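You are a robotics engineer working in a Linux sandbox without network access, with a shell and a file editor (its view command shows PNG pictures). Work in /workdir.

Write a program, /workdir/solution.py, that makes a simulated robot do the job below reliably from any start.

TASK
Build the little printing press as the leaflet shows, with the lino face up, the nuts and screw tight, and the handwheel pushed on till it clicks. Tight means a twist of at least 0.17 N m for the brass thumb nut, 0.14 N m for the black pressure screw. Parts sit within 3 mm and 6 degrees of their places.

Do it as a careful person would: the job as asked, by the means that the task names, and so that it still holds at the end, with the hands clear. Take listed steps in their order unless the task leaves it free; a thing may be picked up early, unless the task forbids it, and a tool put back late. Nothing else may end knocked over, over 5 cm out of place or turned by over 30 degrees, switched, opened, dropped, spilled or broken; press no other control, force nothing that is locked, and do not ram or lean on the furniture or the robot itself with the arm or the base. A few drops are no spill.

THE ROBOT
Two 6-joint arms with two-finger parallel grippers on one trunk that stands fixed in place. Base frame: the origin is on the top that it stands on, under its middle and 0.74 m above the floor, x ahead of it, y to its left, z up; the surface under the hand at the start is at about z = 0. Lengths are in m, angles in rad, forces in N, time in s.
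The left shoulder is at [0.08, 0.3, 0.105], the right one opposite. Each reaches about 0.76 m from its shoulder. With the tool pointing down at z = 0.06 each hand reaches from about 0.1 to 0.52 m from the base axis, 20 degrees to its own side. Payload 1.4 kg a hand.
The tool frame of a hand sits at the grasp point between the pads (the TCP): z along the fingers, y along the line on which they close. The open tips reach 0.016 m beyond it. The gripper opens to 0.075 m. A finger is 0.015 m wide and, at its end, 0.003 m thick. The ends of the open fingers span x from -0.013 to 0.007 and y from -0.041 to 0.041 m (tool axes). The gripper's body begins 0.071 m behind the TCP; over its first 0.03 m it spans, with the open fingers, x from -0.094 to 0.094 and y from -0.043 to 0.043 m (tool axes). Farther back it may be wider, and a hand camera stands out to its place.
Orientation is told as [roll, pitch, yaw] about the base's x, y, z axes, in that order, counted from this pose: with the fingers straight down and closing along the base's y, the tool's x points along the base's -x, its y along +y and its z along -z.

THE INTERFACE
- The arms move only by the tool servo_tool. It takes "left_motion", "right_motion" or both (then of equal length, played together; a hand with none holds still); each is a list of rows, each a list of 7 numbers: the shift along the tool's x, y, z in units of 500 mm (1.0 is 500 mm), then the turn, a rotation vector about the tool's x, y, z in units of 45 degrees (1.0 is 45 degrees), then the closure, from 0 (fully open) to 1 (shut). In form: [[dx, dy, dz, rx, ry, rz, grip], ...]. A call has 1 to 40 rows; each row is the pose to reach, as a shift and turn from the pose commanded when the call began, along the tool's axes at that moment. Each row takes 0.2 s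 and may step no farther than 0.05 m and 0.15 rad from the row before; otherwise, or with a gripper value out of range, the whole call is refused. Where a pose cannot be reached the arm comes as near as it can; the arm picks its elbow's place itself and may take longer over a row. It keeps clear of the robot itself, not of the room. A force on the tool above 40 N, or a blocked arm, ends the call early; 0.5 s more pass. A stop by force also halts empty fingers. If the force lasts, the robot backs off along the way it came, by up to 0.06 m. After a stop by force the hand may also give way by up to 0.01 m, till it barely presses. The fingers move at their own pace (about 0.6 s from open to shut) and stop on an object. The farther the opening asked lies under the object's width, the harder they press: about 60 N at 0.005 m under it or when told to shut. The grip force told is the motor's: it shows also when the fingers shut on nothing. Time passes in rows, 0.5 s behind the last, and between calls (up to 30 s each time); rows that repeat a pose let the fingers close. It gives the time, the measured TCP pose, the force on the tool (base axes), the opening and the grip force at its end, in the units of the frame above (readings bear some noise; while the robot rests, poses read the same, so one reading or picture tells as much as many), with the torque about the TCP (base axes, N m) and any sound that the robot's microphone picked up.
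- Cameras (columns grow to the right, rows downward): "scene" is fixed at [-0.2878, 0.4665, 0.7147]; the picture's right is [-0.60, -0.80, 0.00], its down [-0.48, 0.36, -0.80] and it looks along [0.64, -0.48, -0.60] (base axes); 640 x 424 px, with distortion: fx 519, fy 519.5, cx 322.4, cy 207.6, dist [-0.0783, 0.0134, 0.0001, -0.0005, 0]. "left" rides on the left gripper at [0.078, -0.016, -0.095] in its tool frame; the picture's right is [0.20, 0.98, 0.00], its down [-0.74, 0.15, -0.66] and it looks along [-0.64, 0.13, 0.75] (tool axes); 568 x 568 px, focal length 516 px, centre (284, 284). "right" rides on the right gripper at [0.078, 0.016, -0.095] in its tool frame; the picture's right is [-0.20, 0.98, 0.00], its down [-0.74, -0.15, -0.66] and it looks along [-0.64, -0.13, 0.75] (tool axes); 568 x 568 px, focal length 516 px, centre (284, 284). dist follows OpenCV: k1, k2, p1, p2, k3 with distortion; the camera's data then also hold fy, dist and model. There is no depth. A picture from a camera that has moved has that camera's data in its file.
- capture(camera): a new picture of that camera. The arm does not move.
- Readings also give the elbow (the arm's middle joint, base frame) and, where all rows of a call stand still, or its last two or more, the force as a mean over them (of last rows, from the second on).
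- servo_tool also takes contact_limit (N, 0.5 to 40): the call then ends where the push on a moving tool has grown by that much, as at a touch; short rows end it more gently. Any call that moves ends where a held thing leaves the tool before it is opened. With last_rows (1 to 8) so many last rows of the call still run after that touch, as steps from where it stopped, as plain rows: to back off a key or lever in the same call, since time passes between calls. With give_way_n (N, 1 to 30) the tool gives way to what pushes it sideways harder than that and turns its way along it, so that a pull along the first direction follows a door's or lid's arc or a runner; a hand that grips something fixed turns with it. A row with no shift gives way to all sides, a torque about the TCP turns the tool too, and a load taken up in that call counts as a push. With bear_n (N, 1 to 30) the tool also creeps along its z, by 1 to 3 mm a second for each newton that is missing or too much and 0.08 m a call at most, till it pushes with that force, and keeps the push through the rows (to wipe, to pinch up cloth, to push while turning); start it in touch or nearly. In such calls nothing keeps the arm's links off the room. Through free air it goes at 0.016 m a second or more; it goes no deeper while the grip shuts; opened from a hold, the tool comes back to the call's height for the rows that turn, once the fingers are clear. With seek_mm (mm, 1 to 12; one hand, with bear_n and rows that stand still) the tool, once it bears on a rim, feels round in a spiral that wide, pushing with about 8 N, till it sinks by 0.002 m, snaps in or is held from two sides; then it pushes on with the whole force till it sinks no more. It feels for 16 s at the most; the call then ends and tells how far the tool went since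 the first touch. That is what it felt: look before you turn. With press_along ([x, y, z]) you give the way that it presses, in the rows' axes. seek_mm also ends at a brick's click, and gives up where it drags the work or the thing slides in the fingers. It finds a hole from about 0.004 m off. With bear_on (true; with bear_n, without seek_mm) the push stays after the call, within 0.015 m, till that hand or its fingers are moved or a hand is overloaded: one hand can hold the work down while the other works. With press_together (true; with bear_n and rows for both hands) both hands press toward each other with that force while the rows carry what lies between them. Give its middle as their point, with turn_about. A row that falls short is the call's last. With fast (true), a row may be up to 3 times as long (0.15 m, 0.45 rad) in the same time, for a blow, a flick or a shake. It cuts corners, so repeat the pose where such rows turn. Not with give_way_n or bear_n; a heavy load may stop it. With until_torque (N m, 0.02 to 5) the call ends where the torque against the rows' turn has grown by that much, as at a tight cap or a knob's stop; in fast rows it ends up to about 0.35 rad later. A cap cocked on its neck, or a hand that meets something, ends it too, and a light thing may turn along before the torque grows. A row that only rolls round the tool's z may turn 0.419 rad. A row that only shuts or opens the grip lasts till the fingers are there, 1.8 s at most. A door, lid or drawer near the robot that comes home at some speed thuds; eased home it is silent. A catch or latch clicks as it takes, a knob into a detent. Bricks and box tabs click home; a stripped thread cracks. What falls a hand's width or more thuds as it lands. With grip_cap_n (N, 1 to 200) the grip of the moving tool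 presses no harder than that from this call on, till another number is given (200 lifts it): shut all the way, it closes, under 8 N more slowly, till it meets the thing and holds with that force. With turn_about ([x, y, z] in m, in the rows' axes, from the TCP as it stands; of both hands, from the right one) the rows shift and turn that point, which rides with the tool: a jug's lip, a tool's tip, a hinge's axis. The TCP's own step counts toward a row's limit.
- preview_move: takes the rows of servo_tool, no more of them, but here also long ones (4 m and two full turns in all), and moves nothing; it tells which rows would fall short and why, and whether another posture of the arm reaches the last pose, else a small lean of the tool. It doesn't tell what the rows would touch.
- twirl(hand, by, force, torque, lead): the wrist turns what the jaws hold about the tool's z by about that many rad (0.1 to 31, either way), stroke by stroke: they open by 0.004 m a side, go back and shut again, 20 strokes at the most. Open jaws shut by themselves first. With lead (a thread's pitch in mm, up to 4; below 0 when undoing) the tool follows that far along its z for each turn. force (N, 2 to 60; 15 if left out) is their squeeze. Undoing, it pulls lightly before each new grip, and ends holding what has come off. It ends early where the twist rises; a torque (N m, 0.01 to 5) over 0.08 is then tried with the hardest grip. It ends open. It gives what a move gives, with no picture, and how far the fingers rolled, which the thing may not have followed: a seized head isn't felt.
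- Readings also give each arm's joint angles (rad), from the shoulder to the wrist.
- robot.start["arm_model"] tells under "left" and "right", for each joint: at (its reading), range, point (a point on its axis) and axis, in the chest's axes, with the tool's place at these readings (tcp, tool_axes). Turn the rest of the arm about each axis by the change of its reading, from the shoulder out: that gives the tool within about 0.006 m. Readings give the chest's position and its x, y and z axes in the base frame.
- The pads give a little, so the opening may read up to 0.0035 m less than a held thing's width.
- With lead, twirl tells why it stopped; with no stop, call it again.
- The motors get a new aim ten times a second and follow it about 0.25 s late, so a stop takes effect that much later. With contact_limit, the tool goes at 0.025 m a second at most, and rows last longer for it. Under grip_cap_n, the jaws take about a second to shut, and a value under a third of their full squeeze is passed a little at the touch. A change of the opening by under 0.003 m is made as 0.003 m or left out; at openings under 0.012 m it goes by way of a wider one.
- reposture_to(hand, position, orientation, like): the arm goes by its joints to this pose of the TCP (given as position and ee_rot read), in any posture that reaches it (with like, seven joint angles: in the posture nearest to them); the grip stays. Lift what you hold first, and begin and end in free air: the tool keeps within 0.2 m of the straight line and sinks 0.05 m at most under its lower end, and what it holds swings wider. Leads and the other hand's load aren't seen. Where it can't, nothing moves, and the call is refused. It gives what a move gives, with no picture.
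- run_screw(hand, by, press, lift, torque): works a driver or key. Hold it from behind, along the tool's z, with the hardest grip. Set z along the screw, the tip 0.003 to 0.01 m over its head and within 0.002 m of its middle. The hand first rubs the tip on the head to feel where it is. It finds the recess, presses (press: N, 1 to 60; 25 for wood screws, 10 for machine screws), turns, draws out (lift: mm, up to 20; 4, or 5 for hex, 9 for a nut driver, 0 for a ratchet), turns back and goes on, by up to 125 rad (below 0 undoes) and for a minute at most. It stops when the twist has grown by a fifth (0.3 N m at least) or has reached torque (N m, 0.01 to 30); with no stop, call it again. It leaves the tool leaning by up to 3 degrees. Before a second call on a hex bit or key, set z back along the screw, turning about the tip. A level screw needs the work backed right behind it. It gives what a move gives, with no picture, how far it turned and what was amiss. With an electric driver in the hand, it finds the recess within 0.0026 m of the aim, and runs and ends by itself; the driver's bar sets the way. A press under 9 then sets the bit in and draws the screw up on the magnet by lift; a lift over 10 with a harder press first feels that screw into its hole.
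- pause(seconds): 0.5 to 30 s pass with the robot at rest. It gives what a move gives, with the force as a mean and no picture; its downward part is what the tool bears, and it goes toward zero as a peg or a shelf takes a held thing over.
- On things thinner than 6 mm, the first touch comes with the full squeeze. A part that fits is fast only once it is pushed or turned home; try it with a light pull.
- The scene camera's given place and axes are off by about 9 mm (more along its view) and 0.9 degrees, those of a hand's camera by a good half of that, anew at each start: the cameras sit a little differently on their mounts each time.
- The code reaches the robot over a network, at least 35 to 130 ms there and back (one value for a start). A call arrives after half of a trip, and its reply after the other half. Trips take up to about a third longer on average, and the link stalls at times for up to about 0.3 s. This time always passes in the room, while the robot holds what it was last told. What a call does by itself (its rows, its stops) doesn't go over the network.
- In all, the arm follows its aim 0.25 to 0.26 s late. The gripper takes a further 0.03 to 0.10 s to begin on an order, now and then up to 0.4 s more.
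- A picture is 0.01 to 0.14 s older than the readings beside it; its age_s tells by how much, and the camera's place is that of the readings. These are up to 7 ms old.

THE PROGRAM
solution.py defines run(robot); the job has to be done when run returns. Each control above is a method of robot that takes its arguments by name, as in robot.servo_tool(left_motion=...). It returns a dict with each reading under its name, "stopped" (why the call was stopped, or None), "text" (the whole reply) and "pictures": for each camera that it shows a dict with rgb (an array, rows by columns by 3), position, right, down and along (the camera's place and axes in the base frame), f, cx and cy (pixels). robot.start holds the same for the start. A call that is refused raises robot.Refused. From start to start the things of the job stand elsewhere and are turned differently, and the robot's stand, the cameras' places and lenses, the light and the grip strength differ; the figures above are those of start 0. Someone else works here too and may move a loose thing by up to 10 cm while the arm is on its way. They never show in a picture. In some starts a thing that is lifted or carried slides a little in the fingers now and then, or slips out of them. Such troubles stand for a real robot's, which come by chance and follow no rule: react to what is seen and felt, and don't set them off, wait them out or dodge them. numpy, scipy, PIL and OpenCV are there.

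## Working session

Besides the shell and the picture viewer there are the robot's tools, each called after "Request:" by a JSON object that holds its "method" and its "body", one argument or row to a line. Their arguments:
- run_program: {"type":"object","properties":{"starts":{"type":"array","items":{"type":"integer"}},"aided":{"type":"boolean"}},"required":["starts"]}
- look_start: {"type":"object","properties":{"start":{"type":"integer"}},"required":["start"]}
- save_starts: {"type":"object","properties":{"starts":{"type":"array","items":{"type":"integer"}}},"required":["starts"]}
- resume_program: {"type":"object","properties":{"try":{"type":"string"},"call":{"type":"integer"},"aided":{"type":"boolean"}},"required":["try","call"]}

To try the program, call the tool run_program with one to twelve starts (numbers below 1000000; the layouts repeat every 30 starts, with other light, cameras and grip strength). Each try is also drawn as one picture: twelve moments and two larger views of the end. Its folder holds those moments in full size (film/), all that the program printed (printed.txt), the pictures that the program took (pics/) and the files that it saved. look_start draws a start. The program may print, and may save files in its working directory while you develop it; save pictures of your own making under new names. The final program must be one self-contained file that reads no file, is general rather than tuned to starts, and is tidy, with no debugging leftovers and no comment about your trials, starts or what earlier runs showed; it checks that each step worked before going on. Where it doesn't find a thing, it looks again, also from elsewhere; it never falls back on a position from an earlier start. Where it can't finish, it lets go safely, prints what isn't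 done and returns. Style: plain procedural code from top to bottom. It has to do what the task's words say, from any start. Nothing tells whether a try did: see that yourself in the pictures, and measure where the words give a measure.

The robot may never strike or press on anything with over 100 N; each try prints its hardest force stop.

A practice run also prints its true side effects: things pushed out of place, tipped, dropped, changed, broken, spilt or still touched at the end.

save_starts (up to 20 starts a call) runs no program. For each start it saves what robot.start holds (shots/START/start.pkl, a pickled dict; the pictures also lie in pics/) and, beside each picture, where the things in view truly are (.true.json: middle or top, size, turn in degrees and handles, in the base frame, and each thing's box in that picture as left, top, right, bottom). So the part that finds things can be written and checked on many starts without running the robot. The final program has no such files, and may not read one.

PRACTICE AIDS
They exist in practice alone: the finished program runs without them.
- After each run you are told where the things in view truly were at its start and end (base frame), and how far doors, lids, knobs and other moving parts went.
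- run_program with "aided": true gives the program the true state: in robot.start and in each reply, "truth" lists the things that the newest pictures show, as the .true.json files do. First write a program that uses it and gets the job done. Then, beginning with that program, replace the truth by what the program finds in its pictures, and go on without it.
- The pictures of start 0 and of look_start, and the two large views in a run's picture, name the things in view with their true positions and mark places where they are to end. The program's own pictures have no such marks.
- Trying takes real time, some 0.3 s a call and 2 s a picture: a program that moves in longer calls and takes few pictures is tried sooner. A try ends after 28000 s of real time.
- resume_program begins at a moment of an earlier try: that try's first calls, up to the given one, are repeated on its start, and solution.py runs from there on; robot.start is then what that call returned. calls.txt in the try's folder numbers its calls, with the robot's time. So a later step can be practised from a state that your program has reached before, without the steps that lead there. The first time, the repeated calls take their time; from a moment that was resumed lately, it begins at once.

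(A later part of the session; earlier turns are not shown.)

View /workdir/pics/a.png

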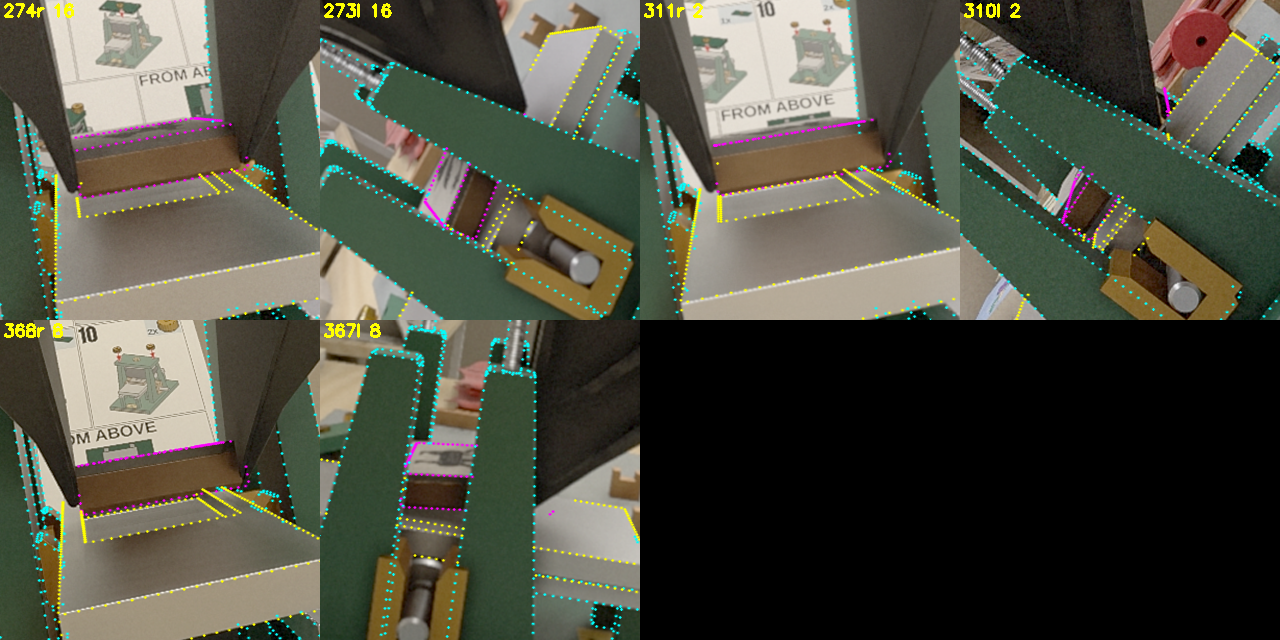

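```bash
cd /workdir; ls; wc -l src/*.py; ls dev; ls -d tries/* 2>/dev/null | tail -5
```

```text
dev
pics
runs
shots
solution.py
src
start0
tools_ls.py
   208 src/a_geometry.py
   184 src/b_shapes.py
   162 src/c_vision.py
   142 src/c_with_search.py
   138 src/d_arms.py
   212 src/e_motion.py
   229 src/f_looking.py
   166 src/g_finding.py
   210 src/h_planning.py
   347 src/i_handling.py
    71 src/j_screwing.py
    57 src/j_wheel.py
    65 src/k_job.py
    43 src/z_run.py
  2234 total
b1.py
b2.py
ba.pkl
ba.py
ba2.pkl
ba3.pkl
c1.py
c2.py
c3.py
c4.py
cl.py
ds.py
dv.py
ed.py
f1.py
f2.py
f3.py
f4.py
f5.py
f6.py
fake.py
fp.pkl
fp2.pkl
g1.py
g2.py
g3.py
gp.pkl
gp2.pkl
h1.py
h2.py
k2.py
kin.py
lay.py
lg
lib0.py
m1.py
m2.py
m3.py
mb.py
mk.py
models0.py
mont.py
mv.py
ov.py
ov2.py
p1.py
p10.py
p11.py
p2.py
p3.py
p4.py
p5.py
p9.py
pm.py
poses9.pkl
q1.py
q2.py
q3.py
r.py
rec.py
refus.py
seed.pkl
sfit.py
sm
spy.py
st.py
stop10.py
stop3.py
sv.py
t1.pkl
t1.py
t2.py
t3.py
t3_0.pkl
t3_1.pkl
t4.py
t5.py
tr.py
v9.pkl
views9.pkl
vis0.py
w.py
why.py
x1.py
x2.py
x3.py
x4.py
x6.py
zoom.py
```

```bash
cd /workdir; cat src/a_geometry.py src/b_shapes.py
```

```text
"""Builds the little printing press with both arms.

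The hand cameras find the parts by matching their shapes. Pictures of the press frame
calibrate the arms. Each part is taken with a grasp that also suits its place, lined up
by sight, set in and checked. Poses are 4 x 4 matrices in metres; shapes are given in mm.
"""
import functools
import itertools
from types import SimpleNamespace as Record

import cv2
import numpy as np
from scipy.optimize import least_squares
from scipy.sparse.csgraph import dijkstra
from scipy.spatial import ConvexHull

X, Y, Z = np.eye(3)
MM = 0.001
PI = np.pi
HERE = np.eye(4)
invert = np.linalg.inv


class Trouble(Exception):
    """A step did not work out."""


FAULTS = (Trouble, ValueError, IndexError, cv2.error)


# ---------------------------------------------------------------- poses

def rigid(turn=(0, 0, 0), shift=(0, 0, 0)):
    pose = np.eye(4)
    pose[:3, :3] = cv2.Rodrigues(np.array(turn, float))[0]
    pose[:3, 3] = shift
    return pose


def moved(shift):
    return rigid(shift=shift)


def from_axes(x, y, z, origin):
    pose = np.eye(4)
    left, _, right = np.linalg.svd(np.array([x, y, z], float).T)
    pose[:3, :3], pose[:3, 3] = left @ right, origin
    return pose


def apply(pose, points):
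    return points @ pose[:3, :3].T + pose[:3, 3]


def apply_all(poses, points):
    return points @ np.swapaxes(poses[:, :3, :3], 1, 2) + poses[:, None, :3, 3]


def twist(pose):
    """The shift and the rotation vector of a pose."""
    return np.concatenate([pose[:3, 3], cv2.Rodrigues(pose[:3, :3])[0].ravel()])


def untwist(step):
    return rigid(step[3:], step[:3])


def adjoint(pose):
    """Carries a small twist from a pose's own axes to those that the pose is given in."""
    carry = np.zeros((6, 6))
    carry[:3, :3] = carry[3:, 3:] = pose[:3, :3]
    carry[:3, 3:] = np.cross(pose[:3, 3], pose[:3, :3].T).T
    return carry


def turned_about(point, turn):
    return moved(point) @ rigid(turn) @ moved(-np.asarray(point))


def length(vectors):
    return np.sqrt(np.sum(np.square(vectors), axis=-1))


def unit(vectors):
    return vectors / (length(vectors)[..., None] + 1e-12)


def angle_between(a, b):
    return np.arccos(np.clip(np.sum(unit(a) * unit(b), axis=-1), -1, 1))


# ---------------------------------------------------------------- shapes made of convex solids

def box(xs, ys, zs):
    return np.array(list(itertools.product(xs, ys, zs)), float)


def stack(*layers):
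    """A solid through rectangles, each given as (xs, ys, z)."""
    return np.vstack([box(xs, ys, [z]) for xs, ys, z in layers])


def lathe(profile, axis=Z, origin=(0, 0, 0), sides=32):
    """A round solid from (radius, height) pairs."""
    turns = np.arange(sides)[:, None] * 2 * PI / sides
    circle = np.cos(turns) * np.roll(axis, 1) + np.sin(turns) * np.roll(axis, 2)
    return np.vstack([radius * circle + height * axis + origin for radius, height in profile])


def both(size):
    return -size, size


def mirrored(solids, *axes):
    for axis in axes:
        solids = solids + [solid * (1 - 2 * axis) for solid in solids]
    return solids


def depth(shape, points):
    """How far points lie outside the shape (below zero: inside)."""
    heights = points @ shape.planes[:, :3].T + shape.planes[:, 3]
    return np.maximum.reduceat(heights, shape.first, axis=1).min(1)


def edge_samples(corners, hull, step):
    """Rows of point, direction and the two face normals along a solid's edges."""
    rows = []
    normals = hull.equations[:, :3]
    for face, (triangle, neighbours) in enumerate(zip(hull.simplices, hull.neighbors)):
        for k, other in enumerate(neighbours):
            if other > face and normals[face] @ normals[other] < 0.9999:
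                a, b = corners[np.delete(triangle, k)]
                count = max(1, round(length(b - a) / step))
                shares = (np.arange(count)[:, None] + 0.5) / count
                rest = np.concatenate([unit(b - a), normals[face], normals[other]])
                rows.append(np.hstack([a + shares * (b - a), np.tile(rest, (count, 1))]))
    return np.vstack(rows)


def skin_samples(corners, hull, spacing):
    """Rows of point and normal, strewn evenly over a solid's faces."""
    triangles = corners[hull.simplices]
    areas = length(np.cross(triangles[:, 1] - triangles[:, 0], triangles[:, 2] - triangles[:, 0])) / 2
    chance = np.random.default_rng(0)
    faces = chance.choice(len(areas), int(areas.sum() / spacing ** 2) + 1, p=areas / areas.sum())
    shares = chance.dirichlet([2, 2, 2], len(faces))
    return np.hstack([np.einsum("nk,nkd->nd", shares, triangles[faces]), hull.equations[faces, :3]])


def make_shape(painted, rings=(), step=2.0, rough=0):
    """painted: {tint: solids}. rings: (centre, radius, normal) of circles seen on its faces. rough: how deep its knurls are."""
    tints = [tint for tint in painted for _ in painted[tint]]
    solids = [solid * MM for tint in painted for solid in painted[tint]]
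    hulls = [ConvexHull(solid) for solid in solids]
    planes = [np.unique(hull.equations.round(6), axis=0) for hull in hulls]
    corners = np.vstack(solids)
    shape = Record(solids=solids, corners=corners, low=corners.min(0), high=corners.max(0),
                   planes=np.vstack(planes), first=np.cumsum([0] + [len(p) for p in planes[:-1]]),
                   outlines={}, rough=rough * MM)
    shape.centre = (shape.low + shape.high) / 2
    shape.radius = length(corners - shape.centre).max()

    edges = np.vstack([edge_samples(solid, hull, step * MM) for solid, hull in zip(solids, hulls)])
    at, one, two = edges[:, :3], edges[:, 6:9], edges[:, 9:12]
    left, right, over = (depth(shape, at + 0.2 * MM * unit(way)) < 0 for way in (one - two, two - one, one + two))
    sharp = np.sum(one * two, axis=1) < 0.92
    keep = np.where(sharp, np.where(over, left ^ right, ~(left ^ right)), ~over)
    edges, sharp = edges[keep], sharp[keep]
    shape.hull_points = np.vstack([edges[:, :3], corners])
    for centre, radius, normal in rings:
        spokes = lathe([(1, 0)], np.abs(normal), sides=max(12, int(2 * PI * radius / step)))
        normals = np.tile(normal, (len(spokes), 2))
        edges = np.vstack([edges, np.hstack([(centre + radius * spokes) * MM, np.cross(normal, spokes), normals])])
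        sharp = np.append(sharp, np.ones(len(spokes), bool))
    shape.edges, shape.sharp = edges, sharp

    skins = [skin_samples(solid, hull, shape.radius / 7) for solid, hull in zip(solids, hulls)]
    skin, tint = np.vstack(skins), np.repeat(tints, [len(rows) for rows in skins])
    outside = depth(shape, skin[:, :3] + 0.3 * MM * skin[:, 3:]) > 0
    shape.skin, shape.tint = skin[outside], tint[outside]
    points = np.vstack([shape.hull_points, shape.skin[:, :3]])
    shape.cloud = points[np.unique((points / min(0.018, shape.radius / 3)).round(), axis=0, return_index=True)[1]]
    return shape


def hidden(shape, eye, points, swell=-0.05 * MM):
    """Which points the shape, grown by swell, hides from the eye (all in the shape's axes)."""
    rays = points - eye
    reach = length(rays)[:, None]
    slope = (rays / reach) @ shape.planes[:, :3].T
    meets = (swell - shape.planes[:, :3] @ eye - shape.planes[:, 3]) / np.where(np.abs(slope) < 1e-9, 1e-9, slope)
    enter = np.maximum.reduceat(np.where(slope < -1e-9, meets, 0), shape.first, axis=1)
    leave = np.minimum.reduceat(np.where(slope >= -1e-9, meets, 9), shape.first, axis=1)
    return ((enter < leave) & (enter < reach - 0.7 * MM)).any(1)


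def gap(shape, pose, other, other_pose, far=0.02):
    """The clearance between two shapes, told up to far."""
    if length(apply(pose, shape.centre) - apply(other_pose, other.centre)) > shape.radius + other.radius + far:
        return far
    relative = invert(pose) @ other_pose
    for body, points in ((shape, apply(relative, other.hull_points)), (other, apply(invert(relative), shape.hull_points))):
        near = points[((points > body.low - far) & (points < body.high + far)).all(1)]
        if len(near):
            far = min(far, depth(body, near).min())
    return far


# ---------------------------------------------------------------- the press and its parts
# Every part is drawn as it sits in the press: x along the bed, y along the rollers, z up.

STUDS = [np.array([-18.5, 41, 0]), np.array([18.5, -41, 0])]


def frame_shape():
    post = np.vstack([stack(((10.6, 41.8), (35.2, 46.9), 11.7), ((11.6, 26), (35.2, 46.9), 121.9)),
                      box([10.6], (35.2, 46.9), [120])])
    legs = [box(xs, (18.9, 25.3), (11.7, 43.3)) for xs in ((20.2, 29.9), (69.5, 79))]
    guide = stack(((15, 26.2), (29.6, 35.2), 44.1), ((15, 26.2), (29.6, 35.2), 58.8), ((15, 26.2), (34, 35.2), 62.5))
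    studs = [lathe([(2.95, 121.9), (2.95, 145.3), (2, 146.2)], origin=stud, sides=16) for stud in STUDS]
    return make_shape({
        "green": [box(both(85), both(55.9), (1.3, 11.7))] + mirrored([post] + legs, X, Y)
        + mirrored([box(both(10.6), (35.2, 46.9), (11.7, 21.6))], Y),
        "steel": mirrored([box((16.9, 82.1), (18, 26.2), (43.3, 50))], X, Y) + studs,
        "bronze": mirrored([guide], X, Y)}, step=3)


def board_shape():
    """The parts board with its wooden rests, in the frame's axes."""
    rests = mirrored([box((-80, 40), (371, 380), (0, 15))], Y) + [box((80, 102), (154, 176), (0, 23.3))]
    rests += [box((48.5, 92), (y - 4, y + 4), (0, 9.5)) for y in (-167, -223)]
    for (x, half), y in itertools.product(((-30, 16), (-120, 11)), (-154, -236)):
        rests += [box((x - half, x + half), (y - 4, y + 4), (0, 10))]
        rests += [box((x + side * half, x + side * (half - 5.2)), (y - 4, y + 4), (10, 20.4)) for side in (-1, 1)]
    rests += [box((-82, -26), ys, (0, 11)) for ys in ((-305, -299.5), (-325, -319))]
    rests += [box(xs, (-319, -305), (0, 11)) for xs in ((-82, -77), (-31, -26))]
    rests += [box((-40, 60), (276, 324), (0, 9.5)), box((-10, 50), (155, 175), (0, 9.5))]
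    return make_shape({"grey": [box((-170, 130), both(380), (-6, 0))], "wood": rests}, step=5)


def surroundings_shape():
    """Room to keep out of, in the frame's axes: the leaflet, the wall and the goods beside the board."""
    return make_shape({"grey": [stack(((153, 400), (-200, 320), -6), ((275, 400), (-200, 320), 270)),
                                box((350, 400), both(800), (-6, 700)), box((220, 400), both(800), (-6, 30)),
                                box((-200, 50), (-800, -437), (-6, 40)), box((120, 400), (600, 800), (-6, 60))]}, step=15)


def bearing_shape():
    foot = stack((both(8.55), both(9), 0), (both(10.06), both(9), 2.5), (both(10.06), both(9), 9.1))
    prong = stack(((5.23, 10.06), both(9), 9.1), ((5.23, 10.06), both(9), 31), ((8, 10.06), both(9), 36))
    flange = stack(((10.06, 14), (7.7, 9), 2.5), ((10.06, 14), (6.25, 9), 5.5), ((10.06, 14), (6.25, 9), 36))
    return make_shape({"bronze": [foot] + mirrored([prong], X) + mirrored([flange], X, Y)}, step=1.5)


def block_shape():
    core = stack((both(8.3), both(4.9), 0), (both(10.06), both(6.25), 2.5), (both(10.06), both(6.25), 16))
    cheek = stack((both(14), (7.7, 9), 5), (both(14), (6.25, 9), 8), (both(14), (6.25, 9), 16))
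    return make_shape({"black": [core] + mirrored([cheek], Y)}, step=1.5)


def steel_roller_shape():
    return make_shape({"steel": [lathe([(13, -29), (14, -28), (14, 28), (13, 29)], Y),
                                 lathe([(4, -78), (5, -77), (5, 49), (4, 50)], Y, sides=20)]})


def rubber_roller_shape():
    return make_shape({"black": [lathe([(13.85, -34.5), (13.85, 34.5)], Y)], "steel": [lathe([(10, -47), (10, 47)], Y)]})


def bed_shape():
    rim = mirrored([box((27.8, 75), both(28.75), (5, 10))], X) + mirrored([box(both(27.8), (22.2, 28.75), (5, 10))], Y)
    return make_shape({"steel": [box(both(75), both(28.75), (0.3, 5))] + rim}, step=2.5)


def lino_shape():
    return make_shape({"wood": [box(both(27), both(21.8), (0.7, 10.5))], "print": [box(both(27), both(21.8), (10.5, 12.8))]})


def yoke_shape():
    return make_shape({"steel": [box(both(14), both(34), (0.2, 9.9))] + mirrored([box(both(8.9), (34, 47), (0.2, 9.9))], Y)})


def bridge_shape():
    holes = [((0, 0, 14), 3.6, Z)] + [(stud + z * Z, 3.2, way * Z) for stud in STUDS for z, way in ((9.9, 1), (0, -1))]
    return make_shape({"green": [box(both(26), both(53), (0, 9.9))], "brass": [lathe([(9.1, 9.9), (9.1, 14)], sides=24)]}, holes)


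def nut_shape():
    return make_shape({"brass": [lathe([(10.8, 4), (10.8, 14)]), lathe([(6, 0), (6, 4)], sides=20)]},
                      [((0, 0, 14), 2.75, Z), ((0, 0, 0), 2.75, -Z)], step=1.5)


def screw_shape():
    return make_shape({"black": [lathe([(4, 34), (14.75, 35.8), (14.75, 46.5), (8, 48)])],
                       "steel": [lathe([(2.6, 0), (3.9, 1.6), (3.9, 34)], sides=20)]}, step=1.5, rough=0.7)


def wheel_shape():
    disc = lathe([(26, 0), (28, -2), (28, -12), (26, -14)], Y, sides=40)
    return make_shape({"red": [disc]}, [((0, 0, 0), 4.9, Y), ((0, -14, 0), 20.4, -Y), ((0, -14, 0), 9.1, -Y)])


def along(axis, places, start=(0, 0, 0)):
    return [np.add(start, place * axis) for place in places]


def make_kind(name, shape, tint, ups, grips, axis=Z, folds=2, weight=0.5):
    """ups: the ways up that it can rest. grips: (closing axis, width, middles). It looks the same folds times round axis."""
    return Record(name=name, shape=shape, tint=tint, ups=ups, grips=grips, axis=axis, round=folds > 2, weight=weight, grasps=None,
                  twins=np.array([rigid(axis * 2 * PI * k / folds) for k in range(folds)]))


def make_kinds():
    kinds = [
        make_kind("bed", bed_shape(), "steel", [Z], [(Y, 58, along(X, (0, 25, 40, 46, 52, 60), 7 * Z))], weight=3),
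        make_kind("bridge", bridge_shape(), "green", [Z, -Z], [(X, 52, box([0], (0, 12, 24), (5, 9)))], weight=2),
        make_kind("steel roller", steel_roller_shape(), "steel", [Z], [(X, 28, along(Y, range(-24, 25, 6)))], Y, 24, 5),
        make_kind("rubber roller", rubber_roller_shape(), "black", [Z], [(X, 28, along(Y, (-16, -8, 0, 8, 16)))], Y, 24, 2),
        make_kind("yoke", yoke_shape(), "steel", [Z], [(X, 28, along(Y, (0, 10, 20), 6 * Z))], weight=2),
        make_kind("handwheel", wheel_shape(), "red", [Z, Y, -Y],
                  [(X, 56, [(0, -7, 0)]), (Y, 14, [(0, -7, 20)]), (-Y, 14, [(0, -7, 20)])], Y, 24),
        make_kind("lino", lino_shape(), "print", [Z],
                  [(Y, 44, box((0, 10, 17, 22), [0], (9, 12, 15))), (X, 54, box([0], (0, 10), (9, 12)))], weight=0.2),
        make_kind("screw", screw_shape(), "black", [X, Z, -Z],
                  [(X, 30, along(Z, (40, 44))), (X, 8, along(Z, (18, 26))), (Z, 12, [(0, 12, 42)]), (-Z, 12, [(0, 12, 42)])], Z, 24),
        make_kind("bearing", bearing_shape(), "bronze", [Z, Y, X],
                  [(Y, 18, box((0, 7), [0], (8, 19, 29))), (X, 28, along(Z, (12, 20, 28)))]),
        make_kind("block", block_shape(), "black", [Z, Y, X, -Z], [(Y, 18, box((0, 6), [0], (9, 12))), (X, 28, along(Z, (9, 12)))]),
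        make_kind("nut", nut_shape(), "brass", [Z, -Z, X, unit(X + Z)],
                  [(X, 22, along(Z, (8, 11))), (Z, 14, [(0, 0, 7)]), (-Z, 14, [(0, 0, 7)])], Z, 24, 0.2)]
    kinds = {kind.name: kind for kind in kinds}
    kinds["rubber roller"].twins = np.vstack([kinds["rubber roller"].twins, rigid(PI * Z) @ kinds["rubber roller"].twins])
    return kinds


def make_step(name, place, gates, drop, guided, base=None, way=Z, entry=HERE, twist=0):
    """A step of the leaflet: a part's place in the frame, or on a base that is another part. The hand leaves it at entry.

    It is lined up at gates mm out along way. The hand should bring it to within drop mm of its entry, and within guided
    mm it gets there alone. A threaded part has to take twist N m."""
    seat = moved(np.multiply(place, MM))
    return Record(name=name, seat=seat, entry=seat @ entry, direct=entry is HERE, gates=np.multiply(gates, MM),
                  drop=drop * MM, guided=guided * MM, base=base, way=way, twist=twist)


STEPS = [make_step("bearing", (0, y, 21.6), (130, 103), 50, 75) for y in (41, -41)] + [
    make_step("steel roller", (0, 0, 36.2), (130,), 55, 70),
    make_step("bed", (-0.7, 0, 50.3), (102, 16), 7, 9),
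    make_step("lino", (-0.7, 0, 55), (76, 9), 0, 2, "bed", entry=rigid(0.112 * Y, (-0.014, 0, 0.003))),
    make_step("rubber roller", (0, 0, 82), (83, 56), 25, 35)] + [
    make_step("block", (0, y, 92), (60, 33), 18, 21) for y in (41, -41)] + [
    make_step("yoke", (0, 0, 108), (44, 17), 9, 11),
    make_step("bridge", (0, 0, 122), (36, 27), 5, 12)] + [
    make_step("nut", stud + 131.9 * Z, (21, 11), 2, 4, entry=moved(6.4 * MM * Z), twist=0.17) for stud in STUDS] + [
    make_step("screw", (0, 0, 117.9), (28, 13), 2, 4, "bridge", entry=moved(8 * MM * Z), twist=0.14),
    make_step("handwheel", (0, -66, 36.2), (28, 18), 0, 0, way=-Y)]


# ---------------------------------------------------------------- the hand, in the tool's axes

def finger_solids(opening):
    cuts = [((-4.5, 6.4), (0, 2.7), 16), ((-13.5, 6.8), (0, 4.1), 6), ((-27.4, 7.8), (0, 6.6), -12.6),
            ((-42, 8.8), (0.9, 13.5), -32), ((-66, 13), (0.5, 19), -52)]
    solids = [stack(a, b) for a, b in zip(cuts, cuts[1:])] + [box((-93, 14), (0, 22), (-66, -52))]
    return mirrored([solid + Y * opening / 2 for solid in solids], Y)


@functools.cache
def fingers_shape(opening):
    return make_shape({"black": finger_solids(opening)}, step=1.5)


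@functools.cache
def hand_shape(side, opening):
    """The whole hand at an opening in whole mm. side is 1 for the left one and -1 for the right."""
    camera = np.array([87, -18 * side, -105])
    body = [box((-94, 8), both(44), (-84, -66)), box((-94, -70), both(18), (-110, -84)),
            lathe([(32, -84), (32, -196)], origin=(-44, 0, 0), sides=12),
            np.vstack([box(both(5), both(5), both(5)) + end for end in (camera, (-20, 0, -114))]),
            lathe([(12, -19), (20, -8), (20, 8), (12, 19)], origin=camera, sides=8)]
    return make_shape({"black": finger_solids(opening) + body}, step=4)


@functools.cache
def hand_points(side, width, opening):
    """Points all over a hand whose fingers move between two openings."""
    shapes = [hand_shape(side, opening)] + [fingers_shape(size) for size in (width, (width + opening) // 2)]
    skins = [skin_samples(solid, ConvexHull(solid), 3.5 * MM)[:, :3] for solid in shapes[0].solids]
    points = np.vstack([shapes[0].hull_points] + skins + [shape.hull_points[shape.hull_points[:, 2] > -0.01] for shape in shapes[1:]])
    return points[(depth(shapes[0], points) > -MM) | (points[:, 2] > -0.01)].astype(np.float32)
```

```bash
cd /workdir; cat src/c_vision.py src/c_with_search.py
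```

```text
# ---------------------------------------------------------------- pictures

def make_view(shot, pose):
    """A picture with its camera's pose. The image is scaled so that its grain is about one."""
    rgb = shot["rgb"].astype(np.float32)
    image = np.sqrt(cv2.GaussianBlur(rgb, (0, 0), 0.7) + 4)
    grain = np.median(length(image[:, 2:] - image[:, :-2]))
    return Record(rgb=rgb, image=image / max(grain, 0.05), pose=pose, f=shot["f"], size=np.array(rgb.shape[1::-1]),
                  centre=np.array([shot["cx"], shot["cy"]]) - 0.5, white=np.median(rgb, axis=(0, 1)),
                  screens=[], balls=np.zeros((0, 4)), maps={}, blurred={})


def project(view, points):
    """Pixels of points that are given in the camera's axes."""
    return points[..., :2] / np.maximum(points[..., 2:], 1e-3) * view.f + view.centre


def look_up(image, pixels):
    pixels = pixels.astype(np.float32).reshape(len(pixels), -1, 2)
    return cv2.remap(image, pixels[..., 0], pixels[..., 1], cv2.INTER_LINEAR, borderMode=cv2.BORDER_REPLICATE)


def outline(shape, eye):
    """The edge samples that an eye sees on the shape alone."""
    towards = eye - shape.edges[:, :3]
    one, two = (np.sum(towards * shape.edges[:, k:k + 3], axis=1) > 0 for k in (6, 9))
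    edges = shape.edges[(one ^ two) | (one & two & shape.sharp)]
    return edges[~hidden(shape, eye, edges[:, :3])]


def facing_skin(shape, eye):
    index = np.nonzero(np.sum(unit(eye - shape.skin[:, :3]) * shape.skin[:, 3:], axis=1) > 0.15)[0]
    return index[~hidden(shape, eye, shape.skin[index, :3])]


def in_sight(view, thing, points, screens):
    """Which points of a thing lie in the picture and behind none of the screens."""
    placed = apply(thing.pose, points)
    local = apply(invert(view.pose), placed)
    pixels = project(view, local)
    clear = (pixels > 4).all(1) & (pixels < view.size - 5).all(1) & (local[:, 2] > 0.02)
    eye = view.pose[:3, 3]
    rays, reach = unit(placed - eye), length(placed - eye)[:, None]
    ahead = rays @ (view.balls[:, :3] - eye).T
    clear &= ~((length(view.balls[:, :3] - eye) ** 2 - ahead ** 2 < view.balls[:, 3] ** 2) & (ahead > 0) & (ahead < reach)).any(1)
    for screen in screens:
        middle = apply(screen.pose, screen.shape.centre) - eye
        near = clear & (middle @ middle - (rays @ middle) ** 2 < (screen.shape.radius + 2 * MM) ** 2)
        if screen is not thing and near.any():
            back = invert(screen.pose)
            clear[near] = ~hidden(screen.shape, apply(back, eye), apply(back, placed[near]), screen.swell)
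    return clear


def screens_of(view, things):
    """What may hide something in a view: the given things, and the hands as they stood then."""
    return list(things) + [Record(shape=shape, pose=view.pose @ pose, swell=swell) for shape, pose, swell in view.screens]


def edge_pixels(view, relative, edges):
    """Camera points, pixels and image normals of edge samples."""
    points = apply(relative, edges[:, :3])
    pixels = project(view, points)
    along = unit(project(view, points + 0.1 * MM * edges[:, 3:6] @ relative[:3, :3].T) - pixels)
    return points, pixels, along[:, ::-1] * [1, -1]


def seen_edges(view, thing, things):
    edges = outline(thing.shape, apply(invert(thing.pose), view.pose[:3, 3]))
    return edges[in_sight(view, thing, edges[:, :3], screens_of(view, things))]


def coarseness(view, shape, points):
    """How many pixels a shape's knurls span in a picture."""
    return int(np.clip(shape.rough * view.f / points[:, 2].mean() + 0.5, 1, 4))


def match_edges(view, pixels, normals, width, coarse):
    """For each sample: the offset to the likeliest edge across it, in units of coarse pixels, and how good that edge is."""
    if coarse not in view.blurred:
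        view.blurred[coarse] = cv2.GaussianBlur(view.image, (0, 0), 0.01 + 0.7 * np.sqrt(coarse ** 2 - 1))
    reach = int(max(3, 2.5 * width))
    offsets = np.arange(-reach - 1, reach + 1.01, 0.5)
    line = pixels[:, None] + offsets[:, None] * normals[:, None] * coarse
    aside = normals[:, None, ::-1] * [coarse, -coarse]
    strands = [look_up(view.blurred[coarse], line + k * aside) for k in (-2, 0, 2)]
    profile = sum(strands) / 3
    across = length(profile[:, 3:-1] - profile[:, 1:-3])
    along = length((strands[2] - strands[0])[:, 2:-2]) / 4
    offsets = offsets[2:-2]
    peak = np.zeros_like(across)
    peak[:, 1:-1] = (across[:, 1:-1] > across[:, :-2]) & (across[:, 1:-1] >= across[:, 2:])
    worth = peak * across ** 2 / (across ** 2 + 2 + 2 * along ** 2) * np.exp(-0.5 * (offsets / width) ** 2)
    best, rows = worth.argmax(1).clip(1, len(offsets) - 2), np.arange(len(pixels))
    a, b, c = (across[rows, best + k] for k in (-1, 0, 1))
    return offsets[best] + 0.25 * np.clip((a - c) / np.minimum(a - 2 * b + c, -1e-6), -2, 2), worth[rows, best]


def tie(first, on_first, second, on_second, spread):
    """A belief that two places coincide, within spread (mm and degrees, in their own axes)."""
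    return first, on_first, second, on_second, 1 / (np.array(spread) * np.repeat([MM, PI / 180], 3))


def adjust(free, sights, ties, things, widths):
    """Moves the free views and things till the edges of all sights (view, thing) lie on the pictures' edges.

    Gives the covariance of the first of them, in its own axes."""
    place = {id(item): slice(6 * k, 6 * k + 6) for k, item in enumerate(free)}

    def spread_out(*parts):
        rows = np.zeros((len(parts[0][1]), 6 * len(free)))
        for item, columns in parts:
            if id(item) in place:
                rows[:, place[id(item)]] += columns
        return rows

    for round_, width in enumerate(widths):
        if round_ % 2 == 0:
            samples = [seen_edges(view, thing, things) for view, thing in sights]
        slopes, misses, worths = [np.zeros((0, 6 * len(free)))], [[]], [[]]
        for (view, thing), edges in zip(sights, samples):
            if len(edges) < 6:
                continue
            relative = invert(view.pose) @ thing.pose
            points, pixels, normals = edge_pixels(view, relative, edges)
            coarse = coarseness(view, thing.shape, points)
            miss, worth = match_edges(view, pixels, normals, width, coarse)
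            pull = np.c_[normals, -np.sum(normals * points[:, :2], axis=1) / points[:, 2]] * view.f / coarse / points[:, 2:]
            own = pull @ relative[:3, :3]
            slopes.append(spread_out((thing, np.c_[own, np.cross(edges[:, :3], own)]),
                                     (view, -np.c_[pull, np.cross(points, pull)])))
            misses.append(miss)
            worths.append(worth / max(1, width / 1.5) ** 2)
        slopes, misses, worths = np.vstack(slopes), np.concatenate(misses), np.concatenate(worths)
        stiffness, drive = np.eye(6 * len(free)) * 1e-3, np.zeros(6 * len(free))
        for first, on_first, second, on_second, weights in ties:
            rows = weights[:, None] * spread_out((first, -adjoint(invert(on_first))), (second, adjoint(invert(on_second))))
            stiffness += rows.T @ rows
            drive -= rows.T @ (weights * twist(invert(first.pose @ on_first) @ second.pose @ on_second))
        step = np.zeros(6 * len(free))
        for _ in range(4):
            weighted = slopes.T * (worths / (1 + ((misses - slopes @ step) / (0.5 * width)) ** 2))
            step = np.linalg.solve(weighted @ slopes + stiffness, weighted @ misses + drive)
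        for item in free:
            item.pose = item.pose @ untwist(step[place[id(item)]])
    return invert(weighted @ slopes + stiffness)[:6, :6]


def fit_score(view, thing, things):
    """How well the picture bears out a thing's edges, most of all its silhouette, and the share of them in sight."""
    eye = apply(invert(thing.pose), view.pose[:3, 3])
    whole = outline(thing.shape, eye)
    edges = whole[in_sight(view, thing, whole[:, :3], screens_of(view, things))]
    if len(edges) < 12:
        return 0, 0
    points, pixels, normals = edge_pixels(view, invert(view.pose) @ thing.pose, edges)
    misses, worths = match_edges(view, pixels, normals, 3, coarseness(view, thing.shape, points))
    hits = worths * (np.abs(misses) < 1.2)
    rim = np.prod([np.sum((eye - edges[:, :3]) * edges[:, k:k + 3], axis=1) for k in (6, 9)], axis=0) < 0
    present = np.average(np.minimum(hits / 0.5, 1), weights=0.3 + rim)
    return 0.4 * hits.sum() / (worths.sum() + 0.1) + 0.6 * present, len(edges) / len(whole)

# ---------------------------------------------------------------- searching pictures

TINTS = ["green", "bronze", "brass", "black", "red", "steel", "wood", "print"]
BORDER = 100


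def ramp(values, none, full):
    return np.clip((values - none) / (full - none), 0, 1)


def tint_fits(view, colours):
    """For each tint, how well the colours fit it."""
    red, light, blue = np.moveaxis(np.log((colours + 3) / (view.white + 3)), -1, 0)
    warm, yellow = red - light, light - blue
    plain = ramp(np.abs(warm - 0.03) + np.abs(yellow) + 0.06 * np.minimum(light, 0), 0.22, 0.1)
    return [ramp(warm, -0.08, -0.2), ramp(yellow, 0.3, 0.55) * ramp(yellow - warm, 0.05, 0.25),
            ramp(yellow, 0.3, 0.5) * ramp(yellow - 1.6 * warm, -0.05, 0.2), plain * ramp(light, -0.25, -0.6),
            ramp(warm - yellow, 0.15, 0.45), plain * ramp(light, -1.3, -0.7), ramp(warm, 0.12, 0.25) * ramp(yellow, 0.1, 0.25),
            ramp(warm, 0.015, 0.05) * ramp(yellow, 0.2, 0.11)]


def tint_score(view, thing, things):
    """How well the picture bears out a thing's colours."""
    shape = thing.shape
    index = facing_skin(shape, apply(invert(thing.pose), view.pose[:3, 3]))
    index = index[in_sight(view, thing, shape.skin[index, :3], screens_of(view, things))]
    if len(index) < 4:
        return 0
    pixels = project(view, apply(invert(view.pose) @ thing.pose, shape.skin[index, :3]))
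    fits = tint_fits(view, look_up(cv2.blur(view.rgb, (3, 3)), pixels)[:, 0])
    return np.mean([fits[TINTS.index(tint)][k] for k, tint in enumerate(shape.tint[index])])


def edge_maps(view, size):
    """For eight directions, how clearly an edge runs by each pixel."""
    small = cv2.resize(view.image, size, interpolation=cv2.INTER_AREA)
    right, down = cv2.Sobel(small, -1, 1, 0) / 8, cv2.Sobel(small, -1, 0, 1) / 8
    cosine, sine = (right ** 2 - down ** 2).sum(2), (2 * right * down).sum(2)
    power = np.hypot(cosine, sine) + 1e-6
    crest = np.maximum(np.sqrt(power) - 0.8 * cv2.blur(np.sqrt(power), (7, 7)), 0) ** 2
    fits = [np.maximum(0, (cosine * np.cos(turn) + sine * np.sin(turn)) / power) ** 2 for turn in np.arange(8) * PI / 4]
    return [cv2.GaussianBlur(cv2.dilate(fit * crest / (crest + 0.25), np.ones((3, 3))), (0, 0), 0.8) for fit in fits]


def feature_maps(view, shrink):
    """Edge and tint maps at a reduced size, with a neutral value on the fingers and round the picture."""
    if shrink not in view.maps:
        size = tuple(view.size // shrink)
        maps = np.array(edge_maps(view, size) + tint_fits(view, cv2.resize(view.rgb, size, interpolation=cv2.INTER_AREA)), np.float32)
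        covered = np.zeros(size[::-1], np.uint8)
        for shape, pose, _ in view.screens[:1]:
            for solid in shape.solids:
                cv2.fillConvexPoly(covered, cv2.convexHull((project(view, apply(pose, solid)) / shrink).astype(np.int32)), 1)
        maps[:, cv2.dilate(covered, np.ones((3, 3))) > 0] = 0.3
        view.maps[shrink] = np.pad(maps, ((0, 0), (BORDER, BORDER), (BORDER, BORDER)), constant_values=0.3)
    return view.maps[shrink]


def features(shape, eye):
    """A sample of the edges and skin that show from about this eye: points, edge directions and tint channels."""
    way = eye - shape.centre
    key = (*np.round(unit(way) * 8), length(way) < 4 * shape.radius)
    if key not in shape.outlines:
        chance = np.random.default_rng(0)
        edges, skin = outline(shape, eye), facing_skin(shape, eye)
        edges, skin = edges[np.resize(chance.permutation(len(edges)), 72)], np.resize(chance.permutation(skin), 24)
        shape.outlines[key] = (np.vstack([edges[:, :3], shape.skin[skin, :3]]), edges[:, 3:6],
                               [8 + TINTS.index(tint) for tint in shape.tint[skin]])
    return shape.outlines[key]


def slide(view, shape, poses, reach, coarsest=3):
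    """Shifts each pose by up to reach pixels to where it fits the picture best. Gives (score, pose), best first."""
    relative = invert(view.pose) @ poses
    middles = apply_all(relative, shape.centre[None])[:, 0]
    shrink = 2 ** int(np.clip(np.log2(shape.radius * view.f / length(middles[0]) / 13), 1, coarsest))
    points, directions, tints = map(np.array, zip(*[features(shape, invert(pose)[:3, 3]) for pose in relative]))
    pixels = project(view, apply_all(relative, points))
    along = project(view, apply_all(relative, points[:, :72] + 0.1 * MM * directions)) - pixels[:, :72]
    channels = np.hstack([np.round(np.arctan2(along[..., 1], along[..., 0]) * 8 / PI + 4).astype(int) % 8, tints])
    maps, reach = feature_maps(view, shrink), int(reach / shrink) + 1
    windows = np.lib.stride_tricks.sliding_window_view(maps, (2 * reach + 1,) * 2, axis=(1, 2))
    corners = (((pixels + 0.5) / shrink).astype(int) + BORDER - reach).clip(0, np.array(windows.shape[2:0:-1]) - 1)
    found = []
    for pose, middle, channel, corner in zip(relative, middles, channels, corners):
        scores = windows[channel, corner[:, 1], corner[:, 0]].mean(0)
        shift = np.array(np.unravel_index(scores.argmax(), scores.shape))[::-1] - reach
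        ray = np.append(middle[:2] / middle[2] + shift * shrink / view.f, 1)
        found.append((scores.max(), view.pose @ rigid(np.cross(unit(middle), unit(ray))) @ pose))
    return sorted(found, key=lambda entry: -entry[0])


def likely_shifts(view, things, screens, reach):
    """The three shifts of up to reach that best bring the edges of some things, taken together, onto the picture's."""
    seen = [edge_pixels(view, invert(view.pose) @ thing.pose, seen_edges(view, thing, screens)) for thing in things]
    points, _, normals = map(np.vstack, zip(*seen))
    if len(points) < 12:
        return []
    chosen = np.random.default_rng(0).permutation(len(points))[:250]
    points, normals = points[chosen], normals[chosen]
    across = np.linspace(-reach, reach, 2 * int(np.clip(reach * view.f / np.median(points[:, 2]) / 3, 2, 16)) + 1)
    shifts = box(across, across, np.linspace(-reach, reach, 9))
    maps = feature_maps(view, 2)
    cells = ((project(view, points + shifts[:, None]) + 0.5) / 2 + BORDER).astype(int).clip(0, maps.shape[1] - 1)
    channels = np.round(np.arctan2(normals[:, 1], normals[:, 0]) * 8 / PI).astype(int) % 8
    scores = maps[channels, cells[..., 1], cells[..., 0]].mean(1) - 0.03 * (length(shifts) / reach) ** 2
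    best = []
    for _ in range(3):
        best.append(shifts[scores.argmax()])
        scores[length(shifts - best[-1]) < reach / 3] = -1
    return [view.pose[:3, :3] @ shift for shift in best]


def resting(shape, up, height=0):
    """The pose of a shape that rests this way up, with its middle over the origin."""
    pose = rigid(unit(np.cross(up, Z) + 1e-6 * X) * angle_between(up, Z)) @ moved(-shape.centre)
    return moved((height - apply(pose, shape.corners)[:, 2].min()) * Z) @ pose


def rest_poses(kind, ups, step=10):
    """The different looking poses of a kind on a level top."""
    poses = []
    for up in ups:
        upright = abs(up @ kind.axis) > 0.99
        turns = np.arange(0, 360 / len(kind.twins) if upright else 360, 360 if upright and kind.round else step)
        poses += list(spin(2, np.radians(turns)) @ resting(kind.shape, up))
    return np.array(poses)


def search(view, kind, height, wanted):
    """Likely poses of a kind on a top at this height, at the places that are wanted. Gives (score, pose), best first."""
    found = []
    poses, eye = rest_poses(kind, kind.ups), view.pose[:3, 3]
    fitting = feature_maps(view, 4)[8 + TINTS.index(kind.tint), BORDER:, BORDER:]
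    for pixel in itertools.product(range(55, view.size[0], 92), range(55, 400, 92)):
        ray = view.pose[:3, :3] @ np.append((pixel - view.centre) / view.f, 1)
        place = eye + ray * (eye[2] - height - kind.shape.centre[2]) / max(-ray[2], 0.01)
        column, row = np.array(pixel) // 4
        if wanted(place) and (fitting[max(row - 14, 0):row + 14, max(column - 14, 0):column + 14] > 0.45).sum() > 8:
            found += slide(view, kind.shape, moved((*place[:2], height)) @ poses, 52)[:3]
    return sorted(found, key=lambda entry: -entry[0])
```

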